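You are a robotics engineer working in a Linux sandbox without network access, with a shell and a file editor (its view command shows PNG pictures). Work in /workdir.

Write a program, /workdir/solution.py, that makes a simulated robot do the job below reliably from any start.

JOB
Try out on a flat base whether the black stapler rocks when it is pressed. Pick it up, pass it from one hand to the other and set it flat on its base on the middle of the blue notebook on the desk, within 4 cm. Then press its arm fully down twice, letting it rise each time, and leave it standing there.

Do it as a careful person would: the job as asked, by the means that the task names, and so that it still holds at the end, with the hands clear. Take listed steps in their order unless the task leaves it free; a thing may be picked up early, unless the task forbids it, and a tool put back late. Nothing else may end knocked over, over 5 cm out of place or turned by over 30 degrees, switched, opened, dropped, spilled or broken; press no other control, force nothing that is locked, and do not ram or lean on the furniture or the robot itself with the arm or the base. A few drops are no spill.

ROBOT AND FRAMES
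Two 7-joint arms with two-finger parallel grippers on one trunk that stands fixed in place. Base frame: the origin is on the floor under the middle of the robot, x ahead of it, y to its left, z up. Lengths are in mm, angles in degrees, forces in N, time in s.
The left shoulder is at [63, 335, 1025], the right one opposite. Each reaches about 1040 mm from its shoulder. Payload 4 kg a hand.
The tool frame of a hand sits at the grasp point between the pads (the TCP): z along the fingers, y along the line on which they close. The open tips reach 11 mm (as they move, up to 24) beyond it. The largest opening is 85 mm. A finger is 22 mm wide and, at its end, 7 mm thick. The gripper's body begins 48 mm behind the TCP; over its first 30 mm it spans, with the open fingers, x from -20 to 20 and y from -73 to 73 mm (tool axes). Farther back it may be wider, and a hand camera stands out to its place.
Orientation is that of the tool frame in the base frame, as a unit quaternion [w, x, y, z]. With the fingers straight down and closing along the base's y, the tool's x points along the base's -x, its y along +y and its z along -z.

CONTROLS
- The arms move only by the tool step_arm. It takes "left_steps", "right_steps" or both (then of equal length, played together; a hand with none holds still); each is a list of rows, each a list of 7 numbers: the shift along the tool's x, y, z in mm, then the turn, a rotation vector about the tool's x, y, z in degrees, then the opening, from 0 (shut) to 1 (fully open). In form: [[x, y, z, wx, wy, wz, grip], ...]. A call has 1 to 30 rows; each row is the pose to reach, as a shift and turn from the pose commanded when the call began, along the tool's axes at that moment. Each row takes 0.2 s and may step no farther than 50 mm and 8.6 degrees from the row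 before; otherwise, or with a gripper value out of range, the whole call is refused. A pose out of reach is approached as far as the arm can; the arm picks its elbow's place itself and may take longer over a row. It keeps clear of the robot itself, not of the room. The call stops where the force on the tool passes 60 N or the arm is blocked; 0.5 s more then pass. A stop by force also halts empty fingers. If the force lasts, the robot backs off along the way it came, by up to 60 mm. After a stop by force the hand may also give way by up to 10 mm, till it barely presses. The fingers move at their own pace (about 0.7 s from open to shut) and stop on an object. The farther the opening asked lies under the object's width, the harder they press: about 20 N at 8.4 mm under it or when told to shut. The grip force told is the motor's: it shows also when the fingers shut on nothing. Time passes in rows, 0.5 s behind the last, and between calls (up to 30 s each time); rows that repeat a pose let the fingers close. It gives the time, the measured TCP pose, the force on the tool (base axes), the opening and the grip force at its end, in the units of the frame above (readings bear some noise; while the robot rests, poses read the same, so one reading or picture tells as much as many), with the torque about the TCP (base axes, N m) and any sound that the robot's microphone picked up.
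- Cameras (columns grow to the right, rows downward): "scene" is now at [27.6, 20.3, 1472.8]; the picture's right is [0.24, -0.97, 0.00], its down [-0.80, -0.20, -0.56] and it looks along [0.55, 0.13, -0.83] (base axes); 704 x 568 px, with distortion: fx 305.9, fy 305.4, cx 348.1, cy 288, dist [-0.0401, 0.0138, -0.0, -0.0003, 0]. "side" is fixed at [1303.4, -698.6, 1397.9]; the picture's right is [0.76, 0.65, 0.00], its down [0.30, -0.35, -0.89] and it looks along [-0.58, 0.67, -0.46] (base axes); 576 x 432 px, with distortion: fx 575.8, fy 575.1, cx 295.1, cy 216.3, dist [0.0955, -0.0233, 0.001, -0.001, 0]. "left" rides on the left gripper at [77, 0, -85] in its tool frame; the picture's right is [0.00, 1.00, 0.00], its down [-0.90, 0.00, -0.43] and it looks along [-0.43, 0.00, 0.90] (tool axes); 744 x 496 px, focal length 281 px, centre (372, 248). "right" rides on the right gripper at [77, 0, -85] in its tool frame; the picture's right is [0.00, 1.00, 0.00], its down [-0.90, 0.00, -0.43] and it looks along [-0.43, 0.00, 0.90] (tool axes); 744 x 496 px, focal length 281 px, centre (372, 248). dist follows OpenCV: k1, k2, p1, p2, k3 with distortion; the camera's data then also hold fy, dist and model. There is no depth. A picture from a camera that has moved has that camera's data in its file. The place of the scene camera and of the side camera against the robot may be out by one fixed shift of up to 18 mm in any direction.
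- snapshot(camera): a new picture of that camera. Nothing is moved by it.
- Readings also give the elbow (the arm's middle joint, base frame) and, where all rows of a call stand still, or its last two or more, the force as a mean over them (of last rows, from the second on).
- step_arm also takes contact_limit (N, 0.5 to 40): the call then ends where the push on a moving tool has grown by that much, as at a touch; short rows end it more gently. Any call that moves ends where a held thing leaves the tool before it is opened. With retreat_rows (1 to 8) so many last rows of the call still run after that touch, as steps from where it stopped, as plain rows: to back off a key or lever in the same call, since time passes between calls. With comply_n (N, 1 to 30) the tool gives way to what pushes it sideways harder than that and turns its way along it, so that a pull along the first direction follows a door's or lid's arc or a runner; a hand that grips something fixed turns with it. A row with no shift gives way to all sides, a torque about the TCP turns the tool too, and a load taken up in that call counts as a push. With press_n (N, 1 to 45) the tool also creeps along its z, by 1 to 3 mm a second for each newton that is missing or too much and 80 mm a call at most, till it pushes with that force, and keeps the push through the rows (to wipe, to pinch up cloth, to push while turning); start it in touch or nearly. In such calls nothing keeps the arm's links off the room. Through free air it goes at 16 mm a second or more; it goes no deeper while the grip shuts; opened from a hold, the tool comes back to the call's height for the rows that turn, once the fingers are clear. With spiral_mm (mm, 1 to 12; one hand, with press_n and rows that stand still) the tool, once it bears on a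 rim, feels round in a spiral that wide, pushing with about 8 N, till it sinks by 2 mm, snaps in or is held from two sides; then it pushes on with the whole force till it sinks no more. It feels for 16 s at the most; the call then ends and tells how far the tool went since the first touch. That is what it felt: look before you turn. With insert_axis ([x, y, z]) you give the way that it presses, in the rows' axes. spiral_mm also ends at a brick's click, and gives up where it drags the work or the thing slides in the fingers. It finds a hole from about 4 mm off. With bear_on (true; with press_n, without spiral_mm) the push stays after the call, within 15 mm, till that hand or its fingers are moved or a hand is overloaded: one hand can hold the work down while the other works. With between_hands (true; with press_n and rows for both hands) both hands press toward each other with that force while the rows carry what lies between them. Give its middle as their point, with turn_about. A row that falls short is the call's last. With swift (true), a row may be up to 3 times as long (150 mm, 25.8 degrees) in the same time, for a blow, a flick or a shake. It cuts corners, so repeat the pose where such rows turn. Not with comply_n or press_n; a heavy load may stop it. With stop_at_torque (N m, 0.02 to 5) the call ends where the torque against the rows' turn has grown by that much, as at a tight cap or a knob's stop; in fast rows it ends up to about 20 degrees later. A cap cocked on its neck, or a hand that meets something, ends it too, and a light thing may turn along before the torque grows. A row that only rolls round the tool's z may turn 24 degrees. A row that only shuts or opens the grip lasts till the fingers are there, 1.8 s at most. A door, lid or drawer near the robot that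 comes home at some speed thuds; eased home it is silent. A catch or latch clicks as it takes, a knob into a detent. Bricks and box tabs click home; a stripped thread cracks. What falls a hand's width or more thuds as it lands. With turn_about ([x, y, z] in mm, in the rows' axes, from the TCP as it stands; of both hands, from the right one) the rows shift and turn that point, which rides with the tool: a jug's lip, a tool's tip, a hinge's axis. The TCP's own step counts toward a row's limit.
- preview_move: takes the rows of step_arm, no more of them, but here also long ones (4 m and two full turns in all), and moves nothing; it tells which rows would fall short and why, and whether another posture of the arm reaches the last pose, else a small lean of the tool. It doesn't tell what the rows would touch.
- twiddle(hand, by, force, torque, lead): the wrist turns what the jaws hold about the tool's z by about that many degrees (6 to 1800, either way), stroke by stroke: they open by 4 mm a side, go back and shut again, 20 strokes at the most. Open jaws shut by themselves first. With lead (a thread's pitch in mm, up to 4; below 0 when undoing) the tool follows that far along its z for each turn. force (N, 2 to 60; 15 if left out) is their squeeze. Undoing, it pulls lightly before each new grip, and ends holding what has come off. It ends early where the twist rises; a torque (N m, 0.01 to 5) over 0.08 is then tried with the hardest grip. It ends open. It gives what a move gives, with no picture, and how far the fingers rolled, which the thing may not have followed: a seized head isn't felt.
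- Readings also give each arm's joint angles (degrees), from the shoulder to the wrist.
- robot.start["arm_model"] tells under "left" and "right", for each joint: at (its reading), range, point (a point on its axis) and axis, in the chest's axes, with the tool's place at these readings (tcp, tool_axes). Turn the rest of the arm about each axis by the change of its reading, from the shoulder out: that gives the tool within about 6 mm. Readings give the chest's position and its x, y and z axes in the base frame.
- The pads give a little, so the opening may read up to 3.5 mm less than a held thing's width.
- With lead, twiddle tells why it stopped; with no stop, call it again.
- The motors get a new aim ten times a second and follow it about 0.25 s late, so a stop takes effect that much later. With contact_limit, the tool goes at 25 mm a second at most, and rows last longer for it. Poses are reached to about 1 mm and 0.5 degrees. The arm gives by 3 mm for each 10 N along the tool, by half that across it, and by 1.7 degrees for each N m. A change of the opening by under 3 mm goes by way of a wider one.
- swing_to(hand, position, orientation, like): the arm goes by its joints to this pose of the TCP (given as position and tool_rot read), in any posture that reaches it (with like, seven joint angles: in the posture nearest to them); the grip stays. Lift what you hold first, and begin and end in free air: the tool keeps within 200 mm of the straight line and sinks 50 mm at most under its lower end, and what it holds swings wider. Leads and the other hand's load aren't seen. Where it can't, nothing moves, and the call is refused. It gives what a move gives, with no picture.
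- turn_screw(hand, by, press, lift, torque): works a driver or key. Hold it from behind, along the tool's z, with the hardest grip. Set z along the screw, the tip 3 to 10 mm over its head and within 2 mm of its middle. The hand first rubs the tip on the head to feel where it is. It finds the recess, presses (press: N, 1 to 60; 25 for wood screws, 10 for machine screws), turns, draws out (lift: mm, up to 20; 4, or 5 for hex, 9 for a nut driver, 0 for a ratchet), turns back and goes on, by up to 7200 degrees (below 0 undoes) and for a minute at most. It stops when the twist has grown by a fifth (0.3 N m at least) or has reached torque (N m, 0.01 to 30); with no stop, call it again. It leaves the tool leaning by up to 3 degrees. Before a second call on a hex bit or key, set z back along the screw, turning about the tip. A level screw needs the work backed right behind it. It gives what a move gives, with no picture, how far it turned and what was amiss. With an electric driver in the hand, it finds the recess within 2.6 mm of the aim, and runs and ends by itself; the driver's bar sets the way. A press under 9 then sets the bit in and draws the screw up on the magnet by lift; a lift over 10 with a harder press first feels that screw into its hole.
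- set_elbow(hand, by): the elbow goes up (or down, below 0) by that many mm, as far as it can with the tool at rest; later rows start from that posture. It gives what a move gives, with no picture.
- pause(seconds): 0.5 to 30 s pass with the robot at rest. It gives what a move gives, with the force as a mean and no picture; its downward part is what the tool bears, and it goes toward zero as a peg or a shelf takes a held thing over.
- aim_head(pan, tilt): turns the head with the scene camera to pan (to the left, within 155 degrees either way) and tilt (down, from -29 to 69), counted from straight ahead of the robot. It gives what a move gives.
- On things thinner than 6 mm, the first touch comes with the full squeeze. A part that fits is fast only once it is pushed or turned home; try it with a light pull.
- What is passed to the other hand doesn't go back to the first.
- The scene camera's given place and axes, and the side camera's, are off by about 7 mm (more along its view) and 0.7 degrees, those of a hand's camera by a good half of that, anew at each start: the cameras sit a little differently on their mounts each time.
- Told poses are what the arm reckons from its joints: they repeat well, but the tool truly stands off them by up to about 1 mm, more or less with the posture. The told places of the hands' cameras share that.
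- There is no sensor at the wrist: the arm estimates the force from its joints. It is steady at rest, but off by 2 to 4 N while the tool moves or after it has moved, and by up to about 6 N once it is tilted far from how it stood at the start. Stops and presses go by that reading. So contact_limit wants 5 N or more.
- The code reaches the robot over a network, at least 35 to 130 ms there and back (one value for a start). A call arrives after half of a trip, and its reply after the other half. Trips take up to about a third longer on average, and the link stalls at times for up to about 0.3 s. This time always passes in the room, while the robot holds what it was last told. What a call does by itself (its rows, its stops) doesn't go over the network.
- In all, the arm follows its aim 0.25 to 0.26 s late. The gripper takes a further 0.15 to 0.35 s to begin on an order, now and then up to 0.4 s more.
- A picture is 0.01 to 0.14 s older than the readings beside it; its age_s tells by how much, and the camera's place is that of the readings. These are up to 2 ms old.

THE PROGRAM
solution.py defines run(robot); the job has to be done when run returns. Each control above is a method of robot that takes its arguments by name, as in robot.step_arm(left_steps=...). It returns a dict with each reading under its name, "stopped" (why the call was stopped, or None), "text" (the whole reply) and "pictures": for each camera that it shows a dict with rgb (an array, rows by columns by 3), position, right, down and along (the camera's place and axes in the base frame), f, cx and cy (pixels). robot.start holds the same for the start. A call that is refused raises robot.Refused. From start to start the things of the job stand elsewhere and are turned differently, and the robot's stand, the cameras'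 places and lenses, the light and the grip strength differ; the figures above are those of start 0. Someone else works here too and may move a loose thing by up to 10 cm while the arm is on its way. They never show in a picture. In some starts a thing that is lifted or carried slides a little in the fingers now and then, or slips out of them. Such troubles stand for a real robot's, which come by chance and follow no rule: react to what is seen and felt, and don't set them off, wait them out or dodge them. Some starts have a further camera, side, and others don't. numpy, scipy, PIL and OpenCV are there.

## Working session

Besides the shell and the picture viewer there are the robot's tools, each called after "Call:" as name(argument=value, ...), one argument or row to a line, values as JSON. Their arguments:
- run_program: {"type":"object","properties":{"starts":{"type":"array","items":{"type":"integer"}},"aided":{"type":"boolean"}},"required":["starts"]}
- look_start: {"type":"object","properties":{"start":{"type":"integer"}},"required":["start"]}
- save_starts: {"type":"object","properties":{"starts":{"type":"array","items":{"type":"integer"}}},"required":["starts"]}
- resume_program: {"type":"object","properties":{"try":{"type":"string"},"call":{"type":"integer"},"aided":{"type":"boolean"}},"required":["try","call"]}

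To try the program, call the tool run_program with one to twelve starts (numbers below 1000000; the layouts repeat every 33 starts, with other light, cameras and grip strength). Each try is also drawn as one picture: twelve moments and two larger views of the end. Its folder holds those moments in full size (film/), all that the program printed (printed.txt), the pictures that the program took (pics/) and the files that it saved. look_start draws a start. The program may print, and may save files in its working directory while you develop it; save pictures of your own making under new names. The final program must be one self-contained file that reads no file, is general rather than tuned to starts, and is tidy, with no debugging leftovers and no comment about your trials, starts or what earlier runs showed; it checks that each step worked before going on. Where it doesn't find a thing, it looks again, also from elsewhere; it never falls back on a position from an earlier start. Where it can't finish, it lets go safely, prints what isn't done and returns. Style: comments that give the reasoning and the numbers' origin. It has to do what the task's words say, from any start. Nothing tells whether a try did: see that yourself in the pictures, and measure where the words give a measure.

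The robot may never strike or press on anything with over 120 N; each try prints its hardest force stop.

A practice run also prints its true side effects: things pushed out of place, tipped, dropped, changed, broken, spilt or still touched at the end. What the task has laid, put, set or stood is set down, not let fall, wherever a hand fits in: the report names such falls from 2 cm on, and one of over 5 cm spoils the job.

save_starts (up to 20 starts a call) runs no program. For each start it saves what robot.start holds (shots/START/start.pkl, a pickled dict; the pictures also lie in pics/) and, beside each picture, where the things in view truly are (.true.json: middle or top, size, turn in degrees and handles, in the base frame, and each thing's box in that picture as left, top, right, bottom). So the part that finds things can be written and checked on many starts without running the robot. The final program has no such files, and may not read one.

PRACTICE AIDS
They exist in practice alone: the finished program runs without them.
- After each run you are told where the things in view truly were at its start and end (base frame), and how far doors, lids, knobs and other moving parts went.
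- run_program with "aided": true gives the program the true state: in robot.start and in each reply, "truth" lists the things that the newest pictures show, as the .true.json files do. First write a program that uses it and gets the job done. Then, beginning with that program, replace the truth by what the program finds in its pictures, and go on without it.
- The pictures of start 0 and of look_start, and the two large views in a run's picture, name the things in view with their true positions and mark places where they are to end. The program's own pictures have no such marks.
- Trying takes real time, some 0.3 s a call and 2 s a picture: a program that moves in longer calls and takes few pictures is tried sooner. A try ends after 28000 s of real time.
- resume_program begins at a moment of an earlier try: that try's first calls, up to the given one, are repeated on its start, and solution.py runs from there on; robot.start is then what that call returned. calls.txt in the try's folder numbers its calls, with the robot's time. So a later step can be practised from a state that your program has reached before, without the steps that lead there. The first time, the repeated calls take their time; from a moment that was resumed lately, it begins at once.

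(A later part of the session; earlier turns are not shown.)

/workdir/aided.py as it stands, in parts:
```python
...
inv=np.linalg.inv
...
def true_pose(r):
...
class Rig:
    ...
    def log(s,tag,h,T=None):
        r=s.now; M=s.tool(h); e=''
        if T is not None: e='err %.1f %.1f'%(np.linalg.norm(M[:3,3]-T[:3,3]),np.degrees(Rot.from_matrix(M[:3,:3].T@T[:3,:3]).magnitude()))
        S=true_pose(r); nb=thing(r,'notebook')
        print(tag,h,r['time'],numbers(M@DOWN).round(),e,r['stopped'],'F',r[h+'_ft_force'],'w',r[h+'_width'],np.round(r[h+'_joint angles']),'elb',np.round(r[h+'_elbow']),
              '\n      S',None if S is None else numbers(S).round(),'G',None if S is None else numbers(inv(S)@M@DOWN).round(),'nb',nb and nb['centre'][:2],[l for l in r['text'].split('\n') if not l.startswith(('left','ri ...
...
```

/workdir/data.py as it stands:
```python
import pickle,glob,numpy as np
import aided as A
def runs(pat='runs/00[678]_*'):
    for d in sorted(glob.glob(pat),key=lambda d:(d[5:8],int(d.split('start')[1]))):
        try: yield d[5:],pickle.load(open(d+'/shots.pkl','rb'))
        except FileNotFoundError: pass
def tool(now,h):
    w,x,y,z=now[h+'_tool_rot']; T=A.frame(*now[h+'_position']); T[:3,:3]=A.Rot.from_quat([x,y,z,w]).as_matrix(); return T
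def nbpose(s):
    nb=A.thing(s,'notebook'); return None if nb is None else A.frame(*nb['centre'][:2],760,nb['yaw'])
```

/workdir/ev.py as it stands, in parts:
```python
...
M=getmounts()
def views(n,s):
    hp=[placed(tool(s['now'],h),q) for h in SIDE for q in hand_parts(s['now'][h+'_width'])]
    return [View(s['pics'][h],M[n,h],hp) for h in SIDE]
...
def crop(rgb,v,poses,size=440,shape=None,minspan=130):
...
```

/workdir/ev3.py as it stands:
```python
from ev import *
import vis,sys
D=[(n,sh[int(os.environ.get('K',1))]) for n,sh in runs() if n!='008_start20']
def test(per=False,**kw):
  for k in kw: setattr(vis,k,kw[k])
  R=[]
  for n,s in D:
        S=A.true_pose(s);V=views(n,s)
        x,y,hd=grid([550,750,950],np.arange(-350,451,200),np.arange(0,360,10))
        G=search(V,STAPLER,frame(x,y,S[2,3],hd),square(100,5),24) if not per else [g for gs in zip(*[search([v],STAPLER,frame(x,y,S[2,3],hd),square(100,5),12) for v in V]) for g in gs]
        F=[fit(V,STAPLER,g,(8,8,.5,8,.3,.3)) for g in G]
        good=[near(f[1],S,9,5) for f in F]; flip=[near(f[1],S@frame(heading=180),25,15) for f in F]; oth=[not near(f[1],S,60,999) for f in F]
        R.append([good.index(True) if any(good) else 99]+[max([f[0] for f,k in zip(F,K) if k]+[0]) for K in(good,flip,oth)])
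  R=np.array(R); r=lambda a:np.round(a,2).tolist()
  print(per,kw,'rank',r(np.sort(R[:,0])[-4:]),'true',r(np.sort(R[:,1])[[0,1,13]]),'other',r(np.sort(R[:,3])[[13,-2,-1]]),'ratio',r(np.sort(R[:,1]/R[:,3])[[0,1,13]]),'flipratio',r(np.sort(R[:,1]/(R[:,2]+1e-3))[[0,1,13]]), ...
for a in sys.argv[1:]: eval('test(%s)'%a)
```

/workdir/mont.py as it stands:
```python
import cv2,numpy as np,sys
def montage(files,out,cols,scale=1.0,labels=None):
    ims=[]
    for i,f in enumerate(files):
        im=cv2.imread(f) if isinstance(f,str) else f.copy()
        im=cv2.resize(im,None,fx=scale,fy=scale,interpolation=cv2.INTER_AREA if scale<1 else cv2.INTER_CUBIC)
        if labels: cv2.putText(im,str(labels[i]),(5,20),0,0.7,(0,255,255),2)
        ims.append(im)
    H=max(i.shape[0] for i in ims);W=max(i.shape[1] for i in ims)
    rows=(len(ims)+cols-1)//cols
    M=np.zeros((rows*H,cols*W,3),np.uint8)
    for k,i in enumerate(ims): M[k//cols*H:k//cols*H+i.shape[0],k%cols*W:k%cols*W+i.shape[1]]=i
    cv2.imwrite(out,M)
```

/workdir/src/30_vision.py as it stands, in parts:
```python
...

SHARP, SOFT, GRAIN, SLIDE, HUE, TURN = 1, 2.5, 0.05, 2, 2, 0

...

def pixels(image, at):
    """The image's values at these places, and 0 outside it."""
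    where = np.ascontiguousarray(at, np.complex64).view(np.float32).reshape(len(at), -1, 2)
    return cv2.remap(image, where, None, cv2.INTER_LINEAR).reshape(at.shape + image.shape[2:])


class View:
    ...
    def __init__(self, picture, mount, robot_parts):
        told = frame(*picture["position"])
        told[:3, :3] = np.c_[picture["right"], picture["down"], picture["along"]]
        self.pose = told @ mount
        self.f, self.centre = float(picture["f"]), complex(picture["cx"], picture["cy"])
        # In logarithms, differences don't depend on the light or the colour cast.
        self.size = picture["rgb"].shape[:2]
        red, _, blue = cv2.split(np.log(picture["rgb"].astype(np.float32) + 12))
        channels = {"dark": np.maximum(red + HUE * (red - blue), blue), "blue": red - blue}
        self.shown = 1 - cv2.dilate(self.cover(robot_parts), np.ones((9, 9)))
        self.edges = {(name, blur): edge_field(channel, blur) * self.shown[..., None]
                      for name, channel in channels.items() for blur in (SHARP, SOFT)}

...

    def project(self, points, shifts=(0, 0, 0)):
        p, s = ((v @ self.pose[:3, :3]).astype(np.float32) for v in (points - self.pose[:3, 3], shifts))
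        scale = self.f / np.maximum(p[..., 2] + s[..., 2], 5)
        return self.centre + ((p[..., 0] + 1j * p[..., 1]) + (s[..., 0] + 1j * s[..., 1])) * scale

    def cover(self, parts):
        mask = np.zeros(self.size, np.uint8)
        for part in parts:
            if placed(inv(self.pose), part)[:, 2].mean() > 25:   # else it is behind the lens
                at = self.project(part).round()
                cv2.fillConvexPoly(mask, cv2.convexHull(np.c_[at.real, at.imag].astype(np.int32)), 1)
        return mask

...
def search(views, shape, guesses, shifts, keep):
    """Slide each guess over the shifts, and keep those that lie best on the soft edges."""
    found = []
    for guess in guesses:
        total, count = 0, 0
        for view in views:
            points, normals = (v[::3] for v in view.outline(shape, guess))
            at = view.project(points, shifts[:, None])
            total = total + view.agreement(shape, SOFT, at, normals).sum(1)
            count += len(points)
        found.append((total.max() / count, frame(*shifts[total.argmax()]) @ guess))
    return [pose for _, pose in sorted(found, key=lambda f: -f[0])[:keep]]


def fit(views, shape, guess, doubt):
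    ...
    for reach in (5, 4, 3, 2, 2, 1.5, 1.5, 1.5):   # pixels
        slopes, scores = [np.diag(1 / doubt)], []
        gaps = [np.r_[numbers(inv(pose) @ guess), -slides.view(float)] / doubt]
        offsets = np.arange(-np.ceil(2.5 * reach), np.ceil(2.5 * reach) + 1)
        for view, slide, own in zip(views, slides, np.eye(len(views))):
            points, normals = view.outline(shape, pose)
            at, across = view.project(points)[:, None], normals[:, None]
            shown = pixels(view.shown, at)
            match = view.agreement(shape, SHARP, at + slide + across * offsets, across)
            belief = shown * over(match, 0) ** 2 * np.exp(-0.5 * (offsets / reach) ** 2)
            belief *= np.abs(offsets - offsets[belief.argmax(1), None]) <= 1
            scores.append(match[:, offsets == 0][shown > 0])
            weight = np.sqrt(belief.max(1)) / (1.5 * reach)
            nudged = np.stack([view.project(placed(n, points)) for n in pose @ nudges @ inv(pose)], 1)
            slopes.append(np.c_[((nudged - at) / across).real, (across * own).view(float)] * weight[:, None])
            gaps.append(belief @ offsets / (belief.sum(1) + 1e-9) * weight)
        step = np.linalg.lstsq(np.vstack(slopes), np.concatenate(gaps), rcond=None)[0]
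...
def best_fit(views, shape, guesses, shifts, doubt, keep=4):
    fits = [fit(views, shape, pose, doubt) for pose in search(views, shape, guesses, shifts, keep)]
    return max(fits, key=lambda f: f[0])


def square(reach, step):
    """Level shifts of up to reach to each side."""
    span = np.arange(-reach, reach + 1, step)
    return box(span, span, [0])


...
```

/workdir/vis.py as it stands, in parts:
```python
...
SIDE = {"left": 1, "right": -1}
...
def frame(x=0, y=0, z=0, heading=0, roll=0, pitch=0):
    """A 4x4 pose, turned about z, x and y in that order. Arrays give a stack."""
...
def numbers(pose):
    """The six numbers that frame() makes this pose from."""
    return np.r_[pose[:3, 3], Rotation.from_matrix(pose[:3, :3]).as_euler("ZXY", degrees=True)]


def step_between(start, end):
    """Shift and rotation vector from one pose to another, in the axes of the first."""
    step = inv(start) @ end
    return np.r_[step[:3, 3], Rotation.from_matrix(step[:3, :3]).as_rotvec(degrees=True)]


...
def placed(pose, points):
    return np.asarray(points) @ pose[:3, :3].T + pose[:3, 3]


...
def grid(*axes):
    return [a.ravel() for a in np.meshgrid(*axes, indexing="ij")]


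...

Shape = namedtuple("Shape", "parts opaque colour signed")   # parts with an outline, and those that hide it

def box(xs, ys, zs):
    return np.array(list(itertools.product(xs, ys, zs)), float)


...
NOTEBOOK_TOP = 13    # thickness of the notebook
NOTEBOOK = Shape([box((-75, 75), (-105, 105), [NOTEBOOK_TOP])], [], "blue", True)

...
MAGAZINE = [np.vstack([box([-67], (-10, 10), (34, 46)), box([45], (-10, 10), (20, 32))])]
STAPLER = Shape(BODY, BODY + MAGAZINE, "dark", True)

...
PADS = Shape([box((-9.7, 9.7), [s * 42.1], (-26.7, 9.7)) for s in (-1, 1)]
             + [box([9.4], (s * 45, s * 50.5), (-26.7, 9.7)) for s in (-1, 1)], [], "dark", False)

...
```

View /workdir/viz/m.png

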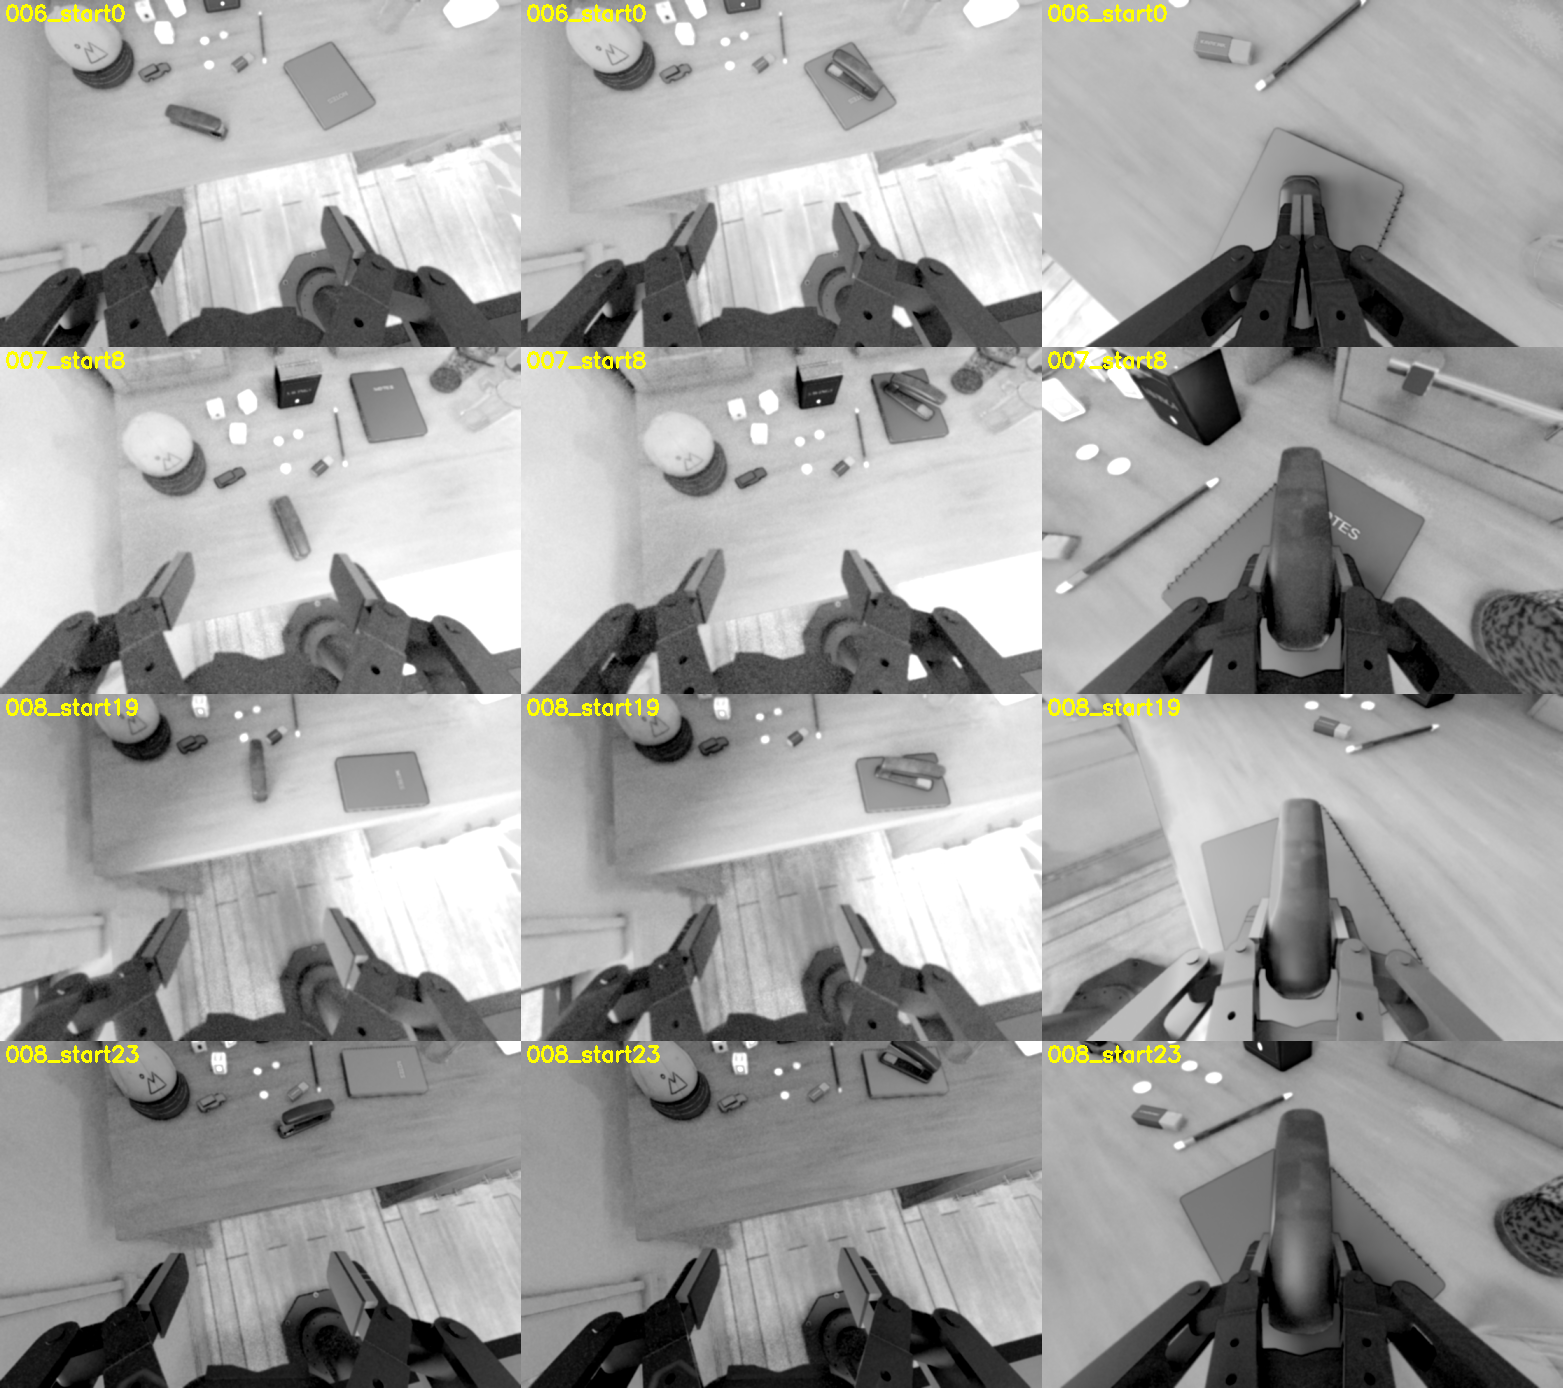

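```bash
cd /workdir && sed -i 's/np.maximum(red + HUE \* (red - blue), blue)/green + HUE * np.abs(red - blue + OFF)/; s/red, _, blue/red, green, blue/; s/HUE, TURN = 1, 2.5, 0.05, 2, 2, 0/HUE, TURN, OFF = 1.2, 2.5, 0.05, 2, 3, 1, 0.1/' src/30_vision.py; cat src/[123]0_*.py > vis.py; rm pm2.pkl; python - <<'E'
from ev import *
b=pickle.load(open('bundle.pkl','rb'))[1]
e=np.array([step_between(M[k],b[k]) for k in b]); print(e.mean(0),e.std(0),abs(e).max(0),np.sort(norm(e[:,:3],axis=1))[-8:])
W=[]
for n,sh in runs():
    s=sh[1];S=A.true_pose(s);N=nbpose(s)
    for h,v in zip(SIDE,views(n,s)):
        r,g,b=cv2.split(np.log(cv2.GaussianBlur(s['pics'][h]['rgb'].astype(np.float32),(0,0),2)+12))
        W.append(pixels(r-b,v.project(np.r_[placed(S,[[-20,0,55],[110,0,0]]),placed(N,[[0,0,13]])])))
W=np.array(W); print(np.percentile(W[(W!=0).all(1)],[0,10,50,90,100],axis=0).T.round(2).tolist())
E
export OMP_NUM_THREADS=1
python ev3.py "HUE=3" "HUE=4" "HUE=3,OFF=0" "HUE=3,OFF=.1,TURN=2"  > /tmp/a.txt & K=-1 python ev3.py "HUE=3" "HUE=4" "HUE=3,OFF=0" "HUE=3,OFF=.1,TURN=2" ; wait; cat /tmp/a.txt
```

```text
[-0.   0.2  0.5 -0.   0.1  0.1] [0.5 0.5 0.8 0.2 0.2 0.3] [1.3 1.5 3.6 0.5 0.5 0.9] [1.5 1.6 1.7 1.7 1.7 1.9 2.6 4. ]
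[[-0.08, 0.03, 0.11, 0.19, 0.25], [0.05, 0.12, 0.25, 0.32, 0.62], [-0.88, -0.81, -0.72, -0.61, -0.48]]
False {'HUE': 3} rank [0.0, 0.0, 0.0, 1.0] true [0.39, 0.49, 0.63] other [0.23, 0.28, 0.29] ratio [1.81, 1.95, 2.67] flipratio [1.3, 1.34, 1.57]
False {'HUE': 4} rank [0.0, 0.0, 0.0, 1.0] true [0.38, 0.5, 0.63] other [0.23, 0.33, 0.35] ratio [1.43, 1.74, 2.75] flipratio [1.28, 1.31, 1.54]
False {'HUE': 3, 'OFF': 0} rank [0.0, 0.0, 0.0, 0.0] true [0.52, 0.53, 0.66] other [0.25, 0.29, 0.37] ratio [1.75, 2.17, 2.65] flipratio [1.26, 1.39, 1.59]
False {'HUE': 3, 'OFF': 0.1, 'TURN': 2} rank [0.0, 0.0, 1.0, 1.0] true [0.37, 0.48, 0.63] other [0.25, 0.36, 0.37] ratio [1.31, 1.67, 2.36] flipratio [1.32, 1.35, 1.59]
False {'HUE': 3} rank [0.0, 0.0, 0.0, 1.0] true [0.48, 0.52, 0.61] other [0.23, 0.27, 0.31] ratio [1.54, 2.05, 2.73] flipratio [1.21, 1.25, 1.62]
False {'HUE': 4} rank [0.0, 0.0, 0.0, 1.0] true [0.54, 0.54, 0.64] other [0.22, 0.27, 0.3] ratio [1.8, 2.06, 2.85] flipratio [1.21, 1.22, 1.63]
False {'HUE': 3, 'OFF': 0} rank [0.0, 0.0, 0.0, 1.0] true [0.48, 0.49, 0.61] other [0.23, 0.28, 0.31] ratio [1.54, 1.86, 2.67] flipratio [1.21, 1.26, 1.67]
False {'HUE': 3, 'OFF': 0.1, 'TURN': 2} rank [0.0, 0.0, 0.0, 1.0] true [0.48, 0.51, 0.61] other [0.24, 0.28, 0.29] ratio [1.66, 1.95, 2.56] flipratio [1.19, 1.2, 1.67]
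```

```bash
cd /workdir && sed -i 's/HUE, TURN, OFF = 1.2, 2.5, 0.05, 2, 3, 1, 0.1/HUE, TURN, OFF = 1.2, 2.5, 0.05, 2, 3.5, 1, 0/' src/30_vision.py; cat src/[123]0_*.py > vis.py
cat > ev4.py <<'E'
from ev import *
import vis,sys
for a in sys.argv[1:]: exec('vis.'+a)
rng=np.random.default_rng(0); R={}
for n,sh in runs():
    if n=='008_start20': continue
    for i,s in enumerate(sh):
        S=A.true_pose(s); tag=s['tag']
        if S is None or tag in('start','both','pressed','lost','survey'): continue
        V=views(n,s); held=[h for h in SIDE if 25<s['now'][h+'_width']<48]
        if held:
            T=tool(s['now'],held[0]); G=inv(T)@S@frame(*rng.normal(0,[3,.3,2,.3,3,3]))
            c=(T@G)[:3,:3]; P=frame(*T[:3,3]); P[:3,:3]=c
            guesses=P@frame(0,0,0,0,*grid((-10,0,10),np.arange(-20,21,4)))@inv(P)@T@G
            sp=np.arange(-12,13,2); sc,B=best_fit(V,STAPLER,guesses,box(sp,[-1,0,1],sp)@c.T,(6,1.5,6,1.5,6,6))
        else:
            g=S@frame(*rng.normal(0,[3,3,.5,1.5,0,0]))
            sc,B=best_fit(V,STAPLER,g@frame(heading=np.arange(-6,7,3)),square(12,2),(8,8,1,8,.5,.5),2)
            if tag=='hover': R.setdefault('flip',[]).append((n,np.r_[np.zeros(6),sc/best_fit(V,STAPLER,g@frame(heading=180+np.arange(-6,7,3)),square(12,2),(8,8,1,8,.5,.5),2)[0]]))
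        R.setdefault(tag,[]).append((n,np.r_[numbers(inv(S@frame(z=45))@B@frame(z=45)),sc]))
for k,r in R.items():
    e=np.array([x[1] for x in r]); print(k,len(e),'mean',e[:,:6].mean(0),'std',e[:,:6].std(0),'max',abs(e[:,:6]).max(0),'score',np.sort(e[:,6])[[0,1,2,len(e)//2]].round(2).tolist(),r[e[:,6].argmin()][0],r[abs(e[:,5]).argmax()][0])
E
export OMP_NUM_THREADS=1; python ev4.py SLIDE=1 > /tmp/a.txt & time python ev4.py; wait; cat /tmp/a.txt
```

```text
flip 41 mean [0. 0. 0. 0. 0. 0.] std [0. 0. 0. 0. 0. 0.] max [0. 0. 0. 0. 0. 0.] score [1.14, 1.18, 1.21, 1.56] 008_start15 006_start0
hover 41 mean [0.2 0.1 0.2 0.2 0.  0.1] std [1.1 1.2 0.6 0.7 0.1 0.2] max [2.8 3.1 2.  3.6 0.3 0.6] score [0.41, 0.41, 0.43, 0.58] 008_start19 008_start19
at 41 mean [-0.2  0.3  0.6  0.3  0.   0.1] std [1.  1.4 0.6 0.7 0.2 0.1] max [3.1 6.4 1.9 3.4 0.5 0.4] score [0.31, 0.37, 0.39, 0.55] 007_start2 008_start13
lifted 26 mean [-0.   0.1  1.2  0.1 -0.7  0.4] std [2.4 1.  2.2 0.5 4.2 1.1] max [ 9.4  2.   8.4  1.4 14.8  3. ] score [0.37, 0.39, 0.42, 0.56] 008_start13 007_start12
offer 25 mean [ 0.2  0.   1.2  0.1 -0.2  0.1] std [1.2 0.7 1.3 0.4 0.6 1.1] max [3.6 1.5 3.3 1.1 1.8 2.8] score [0.49, 0.54, 0.56, 0.64] 008_start13 007_start3
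passed 25 mean [-0.1  0.4  0.8  0.3 -1.7  0.4] std [2.4 2.2 1.5 0.5 4.4 2.4] max [ 6.3 10.7  4.4  1.9 18.9  6.9] score [0.25, 0.42, 0.43, 0.54] 007_start4 007_start4
carry 26 mean [ 0.   0.1  1.1  0.3 -0.6  0.5] std [1.9 0.7 1.4 0.5 3.1 1.6] max [5.5 1.9 3.2 1.2 8.5 4.9] score [0.38, 0.39, 0.45, 0.53] 008_start13 007_start8
over 50 mean [-0.1  0.1  1.3  0.2 -0.1  0.1] std [2.3 0.9 1.8 0.7 4.5 0.8] max [ 5.5  2.7  5.   2.  13.7  1.6] score [0.45, 0.45, 0.48, 0.61] 008_start18 007_start5
placed 25 mean [ 0.   0.2  0.6  0.2 -0.   0. ] std [1.6 0.8 0.5 0.3 0.1 0.1] max [4.4 1.8 1.3 0.9 0.3 0.4] score [0.41, 0.46, 0.47, 0.61] 007_start7 008_start14
ready 28 mean [-0.6  0.1  0.3  0.2  0.   0. ] std [1.5 1.4 0.7 1.1 0.1 0.1] max [4.7 3.5 2.2 4.5 0.2 0.4] score [0.38, 0.4, 0.41, 0.59] 007_start7 007_start7
end 25 mean [-0.1 -0.  -0.2  0.1  0.   0.1] std [3.2 1.7 0.6 0.4 0.1 0.2] max [8.6 3.9 1.2 0.9 0.2 0.4] score [0.53, 0.55, 0.57, 0.66] 007_start7 008_start14
flip 41 mean [0. 0. 0. 0. 0. 0.] std [0. 0. 0. 0. 0. 0.] max [0. 0. 0. 0. 0. 0.] score [1.14, 1.18, 1.21, 1.54] 008_start15 006_start0
hover 41 mean [0.1 0.1 0.5 0.2 0.  0.1] std [1.  1.1 0.7 0.7 0.1 0.2] max [2.5 2.9 2.  3.6 0.3 0.6] score [0.4, 0.41, 0.41, 0.55] 007_start2 008_start19
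at 41 mean [-0.3  0.3  0.7  0.2  0.   0.1] std [1.1 1.4 0.6 0.7 0.2 0.2] max [3.1 6.2 1.9 3.3 0.5 0.5] score [0.31, 0.32, 0.38, 0.52] 007_start2 007_start12
lifted 26 mean [-0.1  0.1  1.6  0.1 -0.7  0.4] std [2.5 1.  2.3 0.5 4.2 1.2] max [ 9.1  2.1  7.9  1.4 14.7  3.3] score [0.39, 0.39, 0.42, 0.53] 008_start19 007_start12
offer 25 mean [ 0.1 -0.   1.2  0.1 -0.3  0. ] std [1.  0.7 1.2 0.4 1.1 1. ] max [2.7 1.6 3.  1.2 4.3 2.2] score [0.48, 0.49, 0.5, 0.63] 008_start13 008_start15
passed 25 mean [ 0.6  0.5  0.7  0.2 -1.8  1. ] std [1.7 2.3 1.5 0.5 4.6 2. ] max [ 4.4 11.2  4.1  1.9 19.3  7.3] score [0.25, 0.41, 0.42, 0.52] 007_start4 007_start4
carry 26 mean [-0.2  0.2  1.4  0.2 -0.3 -0. ] std [1.9 0.9 1.4 0.5 4.1 1.7] max [ 4.4  3.2  4.2  1.3 13.1  4.3] score [0.36, 0.38, 0.45, 0.53] 008_start13 008_start13
over 50 mean [-0.6  0.   0.6  0.2 -0.9 -0. ] std [2.9 1.1 2.4 0.6 4.2 0.9] max [10.7  2.7  6.5  1.9 14.7  2.1] score [0.43, 0.44, 0.44, 0.59] 008_start18 008_start14
placed 25 mean [-0.3  0.1  0.6  0.2 -0.1  0. ] std [1.9 0.9 0.6 0.4 0.1 0.1] max [7.3 1.9 1.7 0.9 0.4 0.4] score [0.39, 0.44, 0.46, 0.61] 007_start7 008_start14
ready 28 mean [-1.   0.2  0.3  0.2 -0.   0. ] std [2.6 1.7 0.7 1.2 0.1 0.1] max [10.4  5.5  1.7  4.7  0.2  0.4] score [0.37, 0.39, 0.41, 0.58] 007_start7 007_start7
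end 25 mean [-0.2  0.   0.   0.1  0.   0.1] std [3.  1.6 0.7 0.4 0.1 0.2] max [8.5 3.4 1.4 0.8 0.2 0.4] score [0.52, 0.54, 0.56, 0.66] 007_start7 008_start14
real	0m39.674s
user	0m38.835s
sys	0m0.520s
```

```bash
cd /workdir && python - <<'E'
s=open('ev4.py').read()
s=s.replace("R={}","R={};ims=[]").replace("for k,r in R.items():","""        ims.append((sc,n[4:]+tag+'%.2f'%sc,[crop(s['pics'][h]['rgb'],v,[B]) for h,v in zip(SIDE,V)]))
        if held and tag in('lifted','carry'): print(n,tag,numbers(inv(S)@T@A.DOWN))
from mont import *
ims.sort(key=lambda t:t[0]); montage([j for i in ims[:8] for j in i[2]],'viz/m.png',4,.95,[i[1] for i in ims[:8] for j in (0,1)])
for k,r in {}.items():""")
open('ev5.py','w').write(s)
E
python ev5.py | paste - - | sed 's/  */ /g'
```

```text
006_start0 lifted [-35.8 1.6 46.4 -1.2 0.3 -40. ]	006_start0 carry [ 37.9 0.7 37.2 -179.8 -0. -52.1]
006_start30 lifted [ 36.4 0.4 37.9 -180. -0. -39.9]	006_start30 carry [-40.5 -0. 45.7 -0.4 0.1 -52.1]
006_start32 lifted [ 36.4 -0.7 38.3 -179.8 0.3 -50. ]	006_start32 carry [-40.9 0.6 46.7 0.3 0.1 -52.4]
007_start1 lifted [36. -0.5 38.3 -1.2 -0.1 11.7]	007_start1 carry [-38.6 -0. 46.2 0.1 -0.2 -52. ]
007_start2 lifted [ 36.1 0.3 38.8 -179.7 -10.1 -39.9]	007_start2 carry [-39.4 -0.4 44.6 0.5 0.1 -52.3]
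007_start3 lifted [-36.2 -1.1 47.1 0.1 -0.1 -40. ]	007_start3 carry [ 40.6 -0.8 37.2 179.9 -0.1 -51.6]
007_start4 lifted [-35.5 0.4 47.3 -0. -0. -39.8]	007_start4 carry [ 39.6 -0. 36. -179.7 -0. -52.1]
007_start4 carry [ 36. -0.1 37.9 180. -0.1 -39.7]	007_start5 lifted [ 36.5 0.3 38.1 -179.8 -0.2 -39.8]
007_start5 carry [-40. -0.2 46.7 -0.1 -0. -51.7]	007_start6 lifted [36.1 -0.3 38.4 1. -7.2 12.4]
007_start7 lifted [ 36.2 -0.3 38.6 -179.9 0.4 -34.7]	007_start7 carry [-40.3 -0. 46.6 -0.1 0.2 -52. ]
007_start8 lifted [36.2 0.4 37.7 0.1 0. 11.8]	007_start8 carry [-37.5 -0.5 46.6 0. 0. -52.2]
007_start9 lifted [ 36.5 0.3 37.6 -179.8 5. -29.9]	007_start9 carry [-39.2 -1.1 46.9 0. 0. -51.7]
007_start10 lifted [-35.8 -1.3 46.4 0.9 -9.8 -30. ]	007_start10 carry [ 39.4 0.3 38.4 -179.9 0.5 -51.3]
007_start11 lifted [-36.3 -0.3 45.9 0.8 0.1 -34.6]	007_start11 carry [ 39.1 -0.1 38.3 179.9 -0. -51.9]
007_start12 lifted [-37.1 -0.2 45.6 0.4 0.2 -39.9]	007_start12 carry [ 38.7 0.9 37.4 179.4 -0. -52.2]
008_start13 lifted [-36.7 1.2 48.1 178. -24.9 11.2]	008_start13 carry [ 39.8 -1.1 37.4 179.7 0.1 -51.9]
008_start14 lifted [-36.9 0.3 45.6 0.4 0.3 -40.1]	008_start14 carry [ 37.4 0.4 38.1 179.9 0.1 -52. ]
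008_start15 lifted [ 37.3 1.7 37.3 -179.8 -0. -39.7]	008_start15 carry [-38. -0.3 45.1 -0. 0.1 -52.6]
008_start16 lifted [-35.9 0.5 46.3 179.7 -9.3 11.9]	008_start16 carry [ 39.6 0.9 36.4 -179.7 -0.2 -52.6]
008_start17 lifted [-36.2 -0.3 45.9 -0.2 -0. -40.1]	008_start17 carry [ 39.9 -0.6 37. 179.9 0.2 -51.8]
008_start18 lifted [ 35.7 -1.6 39. 180. -0.2 -30.1]	008_start18 carry [-38.9 -0.4 46.7 0.1 0. -52.1]
008_start19 lifted [ 36.1 -0.1 37.9 179.8 -0.3 -29.7]	008_start19 carry [-39.1 -0.3 45.6 0.1 0.1 -51.9]
008_start21 lifted [ 37.4 -0.6 38.9 -178.3 11.1 -40.1]	008_start21 carry [-38.8 0.3 45.7 -0.1 0. -52.7]
008_start22 lifted [ 36.5 1.3 37.7 179.7 -5.2 -30.3]	008_start22 carry [-40.7 -0. 45.3 -0.1 -0.2 -51.8]
008_start23 lifted [-36.9 -0. 46.3 -0.3 -0.3 -39.7]	008_start23 carry [ 41. 0.4 37.6 -179.8 -0. -51.5]
008_start24 lifted [-36.9 0.8 45.1 0.2 10.1 -29.9]	008_start24 carry [ 39.8 0.7 36.7 -179.9 -0. -51.2]
```

View /workdir/viz/m.png

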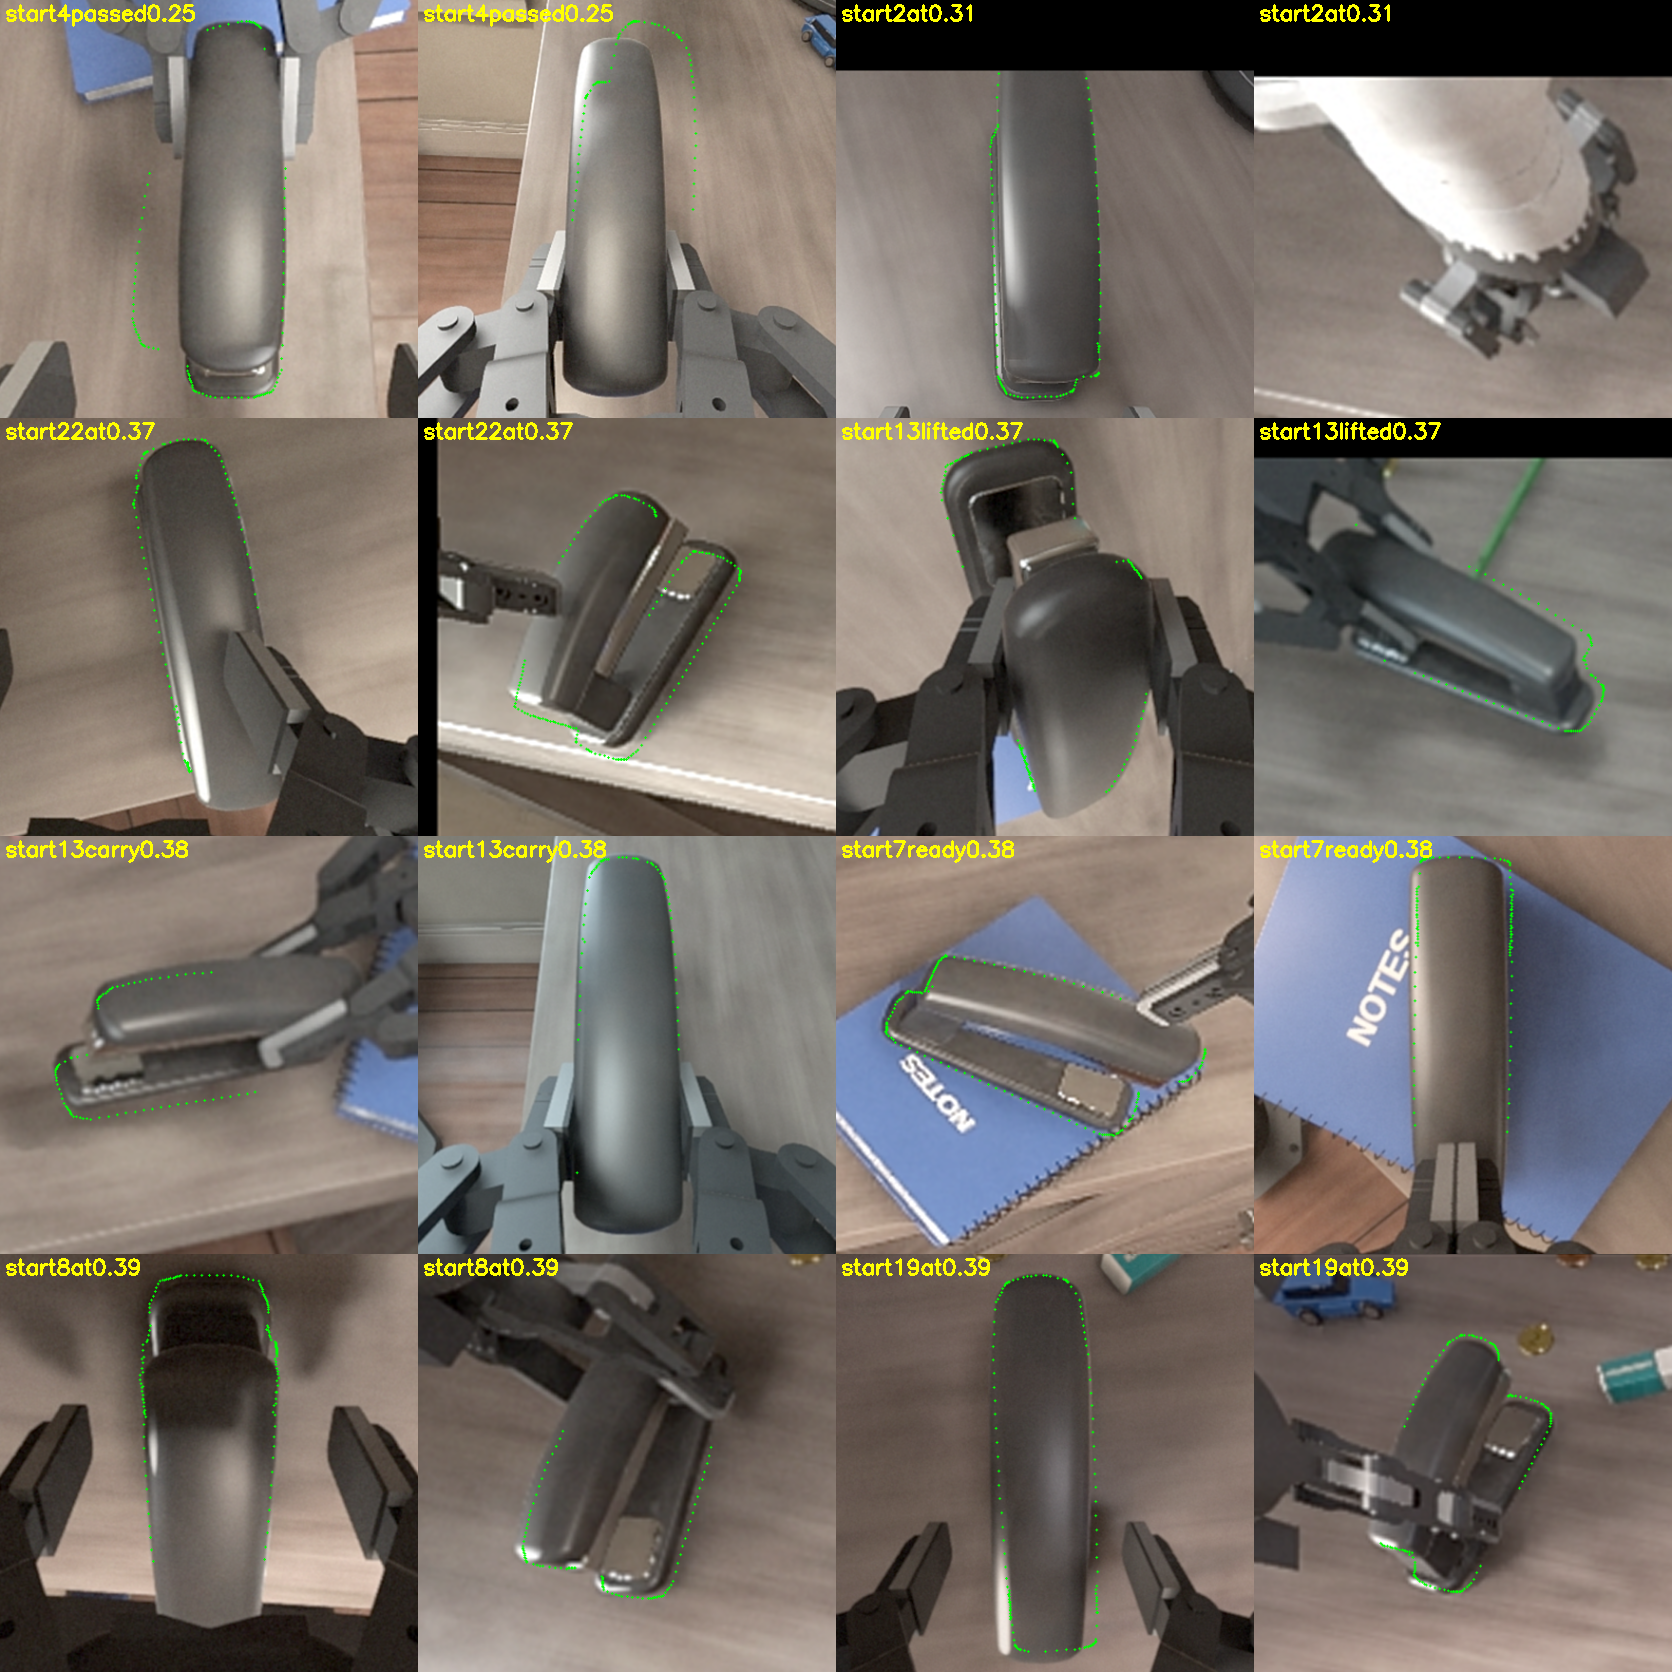

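```bash
cd /workdir && python - <<'E'
s=open('src/30_vision.py').read()
a=s.index("SHARP, SOFT, GRAIN"); b=s.index("def pixels(")
s=s[:a]+'''SHARP, SOFT, SLIDE, HUE, TURN, MIX = 1.2, 2.5, 2, 3.5, 1, 0.5


def edge_field(rgb, blur):
    """Two measures of the edge at each pixel, both of length 1 on a clear edge's crest.

    The first points from dark grey to light or coloured. The second is a squared slope,
    which has no sign, and so still holds where gloss lights up the stapler's rim.
    """
    # Differences of logarithms depend neither on the light nor on the colour cast.
    red, green, blue = cv2.split(np.log(rgb.astype(np.float32) + 12))
    window = np.ones((2 * round(2 * blur) + 1,) * 2)
    grain = 0.04 / blur   # slopes under 4 % a pixel are wood grain or sensor noise

    def slope(channel):
        down, right = np.gradient(cv2.GaussianBlur(channel, (0, 0), blur))
        return right + 1j * down

    signed = slope(green + HUE * np.abs(red - blue))
    signed /= np.hypot(cv2.dilate(np.abs(signed), window), grain)
    squared = slope(green) ** 2 + slope(2 * (red - blue)) ** 2
    squared /= cv2.dilate(np.abs(squared), window) + grain ** 2
    return np.dstack([signed.real, signed.imag, squared.real, squared.imag])


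def agreement(field, at, normals, sign):
    """1 where an edge of that sign crosses the normal; 0 on average elsewhere."""
    edge, n = pixels(field, at), normals.astype(np.complex64)
    across = edge[..., 0] * n.real + edge[..., 1] * n.imag
    return MIX * sign * across * np.abs(across) + (1 - MIX) * (edge[..., 2] * (n * n).real + edge[..., 3] * (n * n).imag)


'''+s[b:]
a=s.index("        # In logarithms"); b=s.index("    def project(")
s=s[:a]+'''        self.size = picture["rgb"].shape[:2]
        self.shown = 1 - cv2.dilate(self.cover(robot_parts), np.ones((9, 9)))
        self.edges, self.soft_edges = (edge_field(picture["rgb"], blur) * self.shown[..., None]
                                       for blur in (SHARP, SOFT))

'''+s[b:]
s=s.replace("view.agreement(shape, SOFT, at, normals)","agreement(view.soft_edges, at, normals, shape.sign)").replace("view.agreement(shape, SHARP, at + slide + across * offsets, across)","agreement(view.edges, at + slide + across * offsets, across, shape.sign)")
open('src/30_vision.py','w').write(s)
s=open('src/20_shapes.py').read()
s=s.replace('"parts opaque colour signed"','"parts opaque sign"').replace('"blue", True','-1').replace('"dark", True','1').replace('"dark", False','0')
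open('src/20_shapes.py','w').write(s)
s=open('ev4.py').read()
s=s.replace("G=inv(T)@S@frame(*rng.normal(0,[3,.3,2,.3,3,3]))","G=inv(T)@S@frame(z=45)@frame(*rng.normal(0,[2,.3,1.5,.3,1,3]))@frame(z=-45)").replace("grid((-10,0,10),","grid((0,),").replace("(6,1.5,6,1.5,6,6)","(4,1,4,1,1.5,5)")
open('ev4.py','w').write(s)
E
cat src/[123]0_*.py > vis.py; rm pm2.pkl; python - <<'E'
from ev import *
b=pickle.load(open('bundle.pkl','rb'))[1]
e=np.array([step_between(M[k],b[k]) for k in b]); print(e.mean(0),e.std(0),abs(e).max(0),np.sort(norm(e[:,:3],axis=1))[-8:])
E
export OMP_NUM_THREADS=1; (python ev4.py MIX=.5; python ev4.py MIX=.25; python ev4.py MIX=.25 TURN=.3) > /tmp/a.txt & python ev3.py MIX=.5 MIX=.25; K=-1 python ev3.py MIX=.5; wait; cat /tmp/a.txt | cut -d' ' -f1,2,3- | sed 's/mean \[[^]]*\]//; s/  */ /g'
```

```text
[-0.1  0.1  0.5 -0.   0.1  0.1] [0.5 0.5 0.8 0.2 0.2 0.3] [1.3 1.3 3.6 0.5 0.6 0.9] [1.6 1.6 1.6 1.8 1.8 2.  2.6 4. ]
False {'MIX': 0.5} rank [0.0, 0.0, 0.0, 1.0] true [0.49, 0.52, 0.57] other [0.23, 0.26, 0.28] ratio [1.74, 2.08, 2.57] flipratio [1.31, 1.35, 1.71]
False {'MIX': 0.25} rank [0.0, 0.0, 0.0, 0.0] true [0.48, 0.49, 0.55] other [0.24, 0.26, 0.29] ratio [1.7, 1.94, 2.32] flipratio [1.35, 1.4, 1.77]
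False {'MIX': 0.5} rank [0.0, 0.0, 0.0, 1.0] true [0.51, 0.51, 0.63] other [0.22, 0.27, 0.27] ratio [2.06, 2.19, 2.76] flipratio [1.23, 1.42, 1.64]
flip 41 std [0. 0. 0. 0. 0. 0.] max [0. 0. 0. 0. 0. 0.] score [1.11, 1.22, 1.23, 1.58] 008_start15 006_start0
hover 41 std [1. 1.1 0.5 0.7 0.1 0.1] max [2.5 2.7 1.7 3.6 0.3 0.5] score [0.39, 0.41, 0.43, 0.54] 008_start19 008_start19
at 41 std [1. 1.1 0.6 0.7 0.2 0.1] max [2.2 3.3 2. 3. 0.5 0.4] score [0.36, 0.37, 0.38, 0.52] 007_start2 008_start13
lifted 26 std [1.5 0.9 1. 0.3 0.8 0.9] max [2.8 1.9 3.3 0.9 2.1 2.4] score [0.38, 0.39, 0.45, 0.54] 008_start13 007_start12
offer 25 std [1. 0.6 0.9 0.4 0.4 0.6] max [2.5 1.5 2.8 0.9 0.9 1.1] score [0.52, 0.54, 0.55, 0.63] 008_start18 008_start19
passed 25 std [1.4 0.7 0.8 0.3 0.8 1.7] max [4.7 1.5 2.5 0.7 2.8 5. ] score [0.5, 0.5, 0.5, 0.57] 007_start11 007_start9
carry 26 std [2.4 0.7 1.3 0.3 0.9 1.8] max [6.8 1.7 3.1 0.9 2.6 7. ] score [0.42, 0.47, 0.48, 0.54] 007_start11 007_start8
over 50 std [2.1 0.7 1.5 0.3 0.7 0.8] max [5. 1.4 4.7 0.9 1.9 2.5] score [0.44, 0.48, 0.48, 0.59] 008_start18 008_start19
placed 25 std [1.3 0.8 0.5 0.3 0.1 0.1] max [2.8 1.9 1. 0.9 0.3 0.4] score [0.49, 0.5, 0.51, 0.62] 008_start15 008_start14
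ready 28 std [2.3 1.1 0.6 0.7 0.1 0.1] max [11.4 4. 1.9 2.3 0.2 0.3] score [0.41, 0.44, 0.45, 0.57] 007_start7 007_start11
end 25 std [3.2 1.7 0.5 0.4 0.1 0.2] max [8.7 4.3 1.3 0.7 0.1 0.4] score [0.51, 0.52, 0.56, 0.63] 008_start15 008_start14
flip 41 std [0. 0. 0. 0. 0. 0.] max [0. 0. 0. 0. 0. 0.] score [1.06, 1.2, 1.21, 1.54] 008_start15 006_start0
hover 41 std [1. 1.1 0.5 0.4 0.1 0.1] max [2.3 2.6 1.3 1.1 0.3 0.3] score [0.41, 0.42, 0.42, 0.53] 007_start2 008_start16
at 41 std [1. 1.2 0.6 0.6 0.2 0.1] max [2.2 3.3 1.9 2.9 0.5 0.3] score [0.38, 0.39, 0.39, 0.52] 007_start9 008_start13
lifted 26 std [1.6 0.9 1.1 0.3 0.8 0.9] max [3. 1.9 3.8 0.9 2.1 2.3] score [0.39, 0.43, 0.44, 0.53] 008_start13 006_start32
offer 25 std [0.9 0.6 0.9 0.4 0.5 0.7] max [2.5 1.5 2.8 1. 1. 1.7] score [0.51, 0.53, 0.54, 0.62] 008_start18 008_start18
passed 25 std [2.8 0.6 0.9 0.3 0.9 2.7] max [12.1 1.5 2.5 0.7 3.1 11.3] score [0.46, 0.49, 0.5, 0.56] 007_start11 008_start15
carry 26 std [2.7 0.7 1.6 0.3 0.9 2.5] max [ 6.9 1.8 5.1 1.2 2.7 10.5] score [0.45, 0.46, 0.46, 0.53] 008_start23 007_start8
over 50 std [2. 0.7 1.5 0.3 0.7 0.9] max [4.4 1.4 4.8 1. 1.9 2. ] score [0.43, 0.45, 0.47, 0.58] 008_start18 007_start2
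placed 25 std [1.2 0.8 0.5 0.3 0.1 0.1] max [2.5 1.8 0.9 0.9 0.2 0.4] score [0.5, 0.55, 0.55, 0.63] 008_start15 008_start14
ready 28 std [2.3 1.2 0.6 0.7 0.1 0.1] max [11.2 4.3 1.8 2.4 0.1 0.3] score [0.44, 0.46, 0.46, 0.57] 008_start13 007_start11
end 25 std [3.3 1.8 0.5 0.4 0.1 0.2] max [9. 4.4 1.4 0.8 0.1 0.4] score [0.49, 0.54, 0.55, 0.62] 008_start15 008_start14
flip 41 std [0. 0. 0. 0. 0. 0.] max [0. 0. 0. 0. 0. 0.] score [1.09, 1.17, 1.23, 1.51] 008_start15 006_start0
hover 41 std [0.9 1.1 0.5 0.4 0.1 0.1] max [2.2 2.6 1.2 1. 0.4 0.2] score [0.41, 0.44, 0.44, 0.54] 007_start2 008_start16
at 41 std [1. 1.1 0.6 0.7 0.2 0.1] max [2.2 3.3 2.2 2.9 0.6 0.3] score [0.39, 0.4, 0.4, 0.53] 008_start22 007_start6
lifted 26 std [1.3 0.8 0.8 0.3 0.8 0.9] max [2.8 1.9 3.3 0.9 2. 2.3] score [0.39, 0.45, 0.46, 0.55] 008_start13 007_start12
offer 25 std [0.9 0.6 0.9 0.3 0.5 0.8] max [2.7 1.5 2.7 0.9 1. 1.7] score [0.54, 0.57, 0.57, 0.64] 008_start18 007_start1
passed 25 std [1.5 0.7 0.8 0.3 1. 1.4] max [4.1 1.5 2.5 0.7 3.6 4.4] score [0.53, 0.54, 0.55, 0.59] 008_start18 007_start9
carry 26 std [2.2 0.7 1.6 0.3 0.9 2.4] max [ 6.4 1.8 5.4 1.1 2.6 10.8] score [0.46, 0.46, 0.5, 0.56] 007_start11 007_start8
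over 50 std [2.1 0.7 1.3 0.3 0.8 0.9] max [4.7 1.4 5.3 0.7 1.9 2.2] score [0.46, 0.5, 0.51, 0.59] 008_start18 007_start7
placed 25 std [1.2 0.8 0.5 0.3 0.1 0.1] max [2.7 1.6 0.9 0.8 0.3 0.4] score [0.55, 0.57, 0.59, 0.65] 008_start15 008_start14
ready 28 std [2.3 1.2 0.7 0.6 0.1 0.1] max [10.8 4.3 2.1 2. 0.1 0.2] score [0.43, 0.49, 0.49, 0.58] 008_start23 007_start11
end 25 std [3. 1.7 0.5 0.3 0. 0.1] max [8.6 4.2 1.3 0.6 0.1 0.3] score [0.52, 0.57, 0.57, 0.63] 008_start15 008_start14
```

```bash
cd /workdir && cat > v4.py <<'E'
from ev import *
from mont import *
ims=[];lab=[]
for n,sh in runs('runs/007_start8'):
    for s in sh:
        if s['tag'] not in('carry','ready','offer'): continue
        for h,v in zip(SIDE,views(n,s)):
            im=(255*(s['pics'][h]['rgb'][...,::-1]/255)**.6).astype(np.uint8).copy()
            cv2.drawContours(im,cv2.findContours(1-v.shown,cv2.RETR_LIST,cv2.CHAIN_APPROX_NONE)[0],-1,(0,0,255),1); ims.append(im)
montage(ims,'viz/m.png',3,.85)
E
python v4.py
```

```text
(no output)
```

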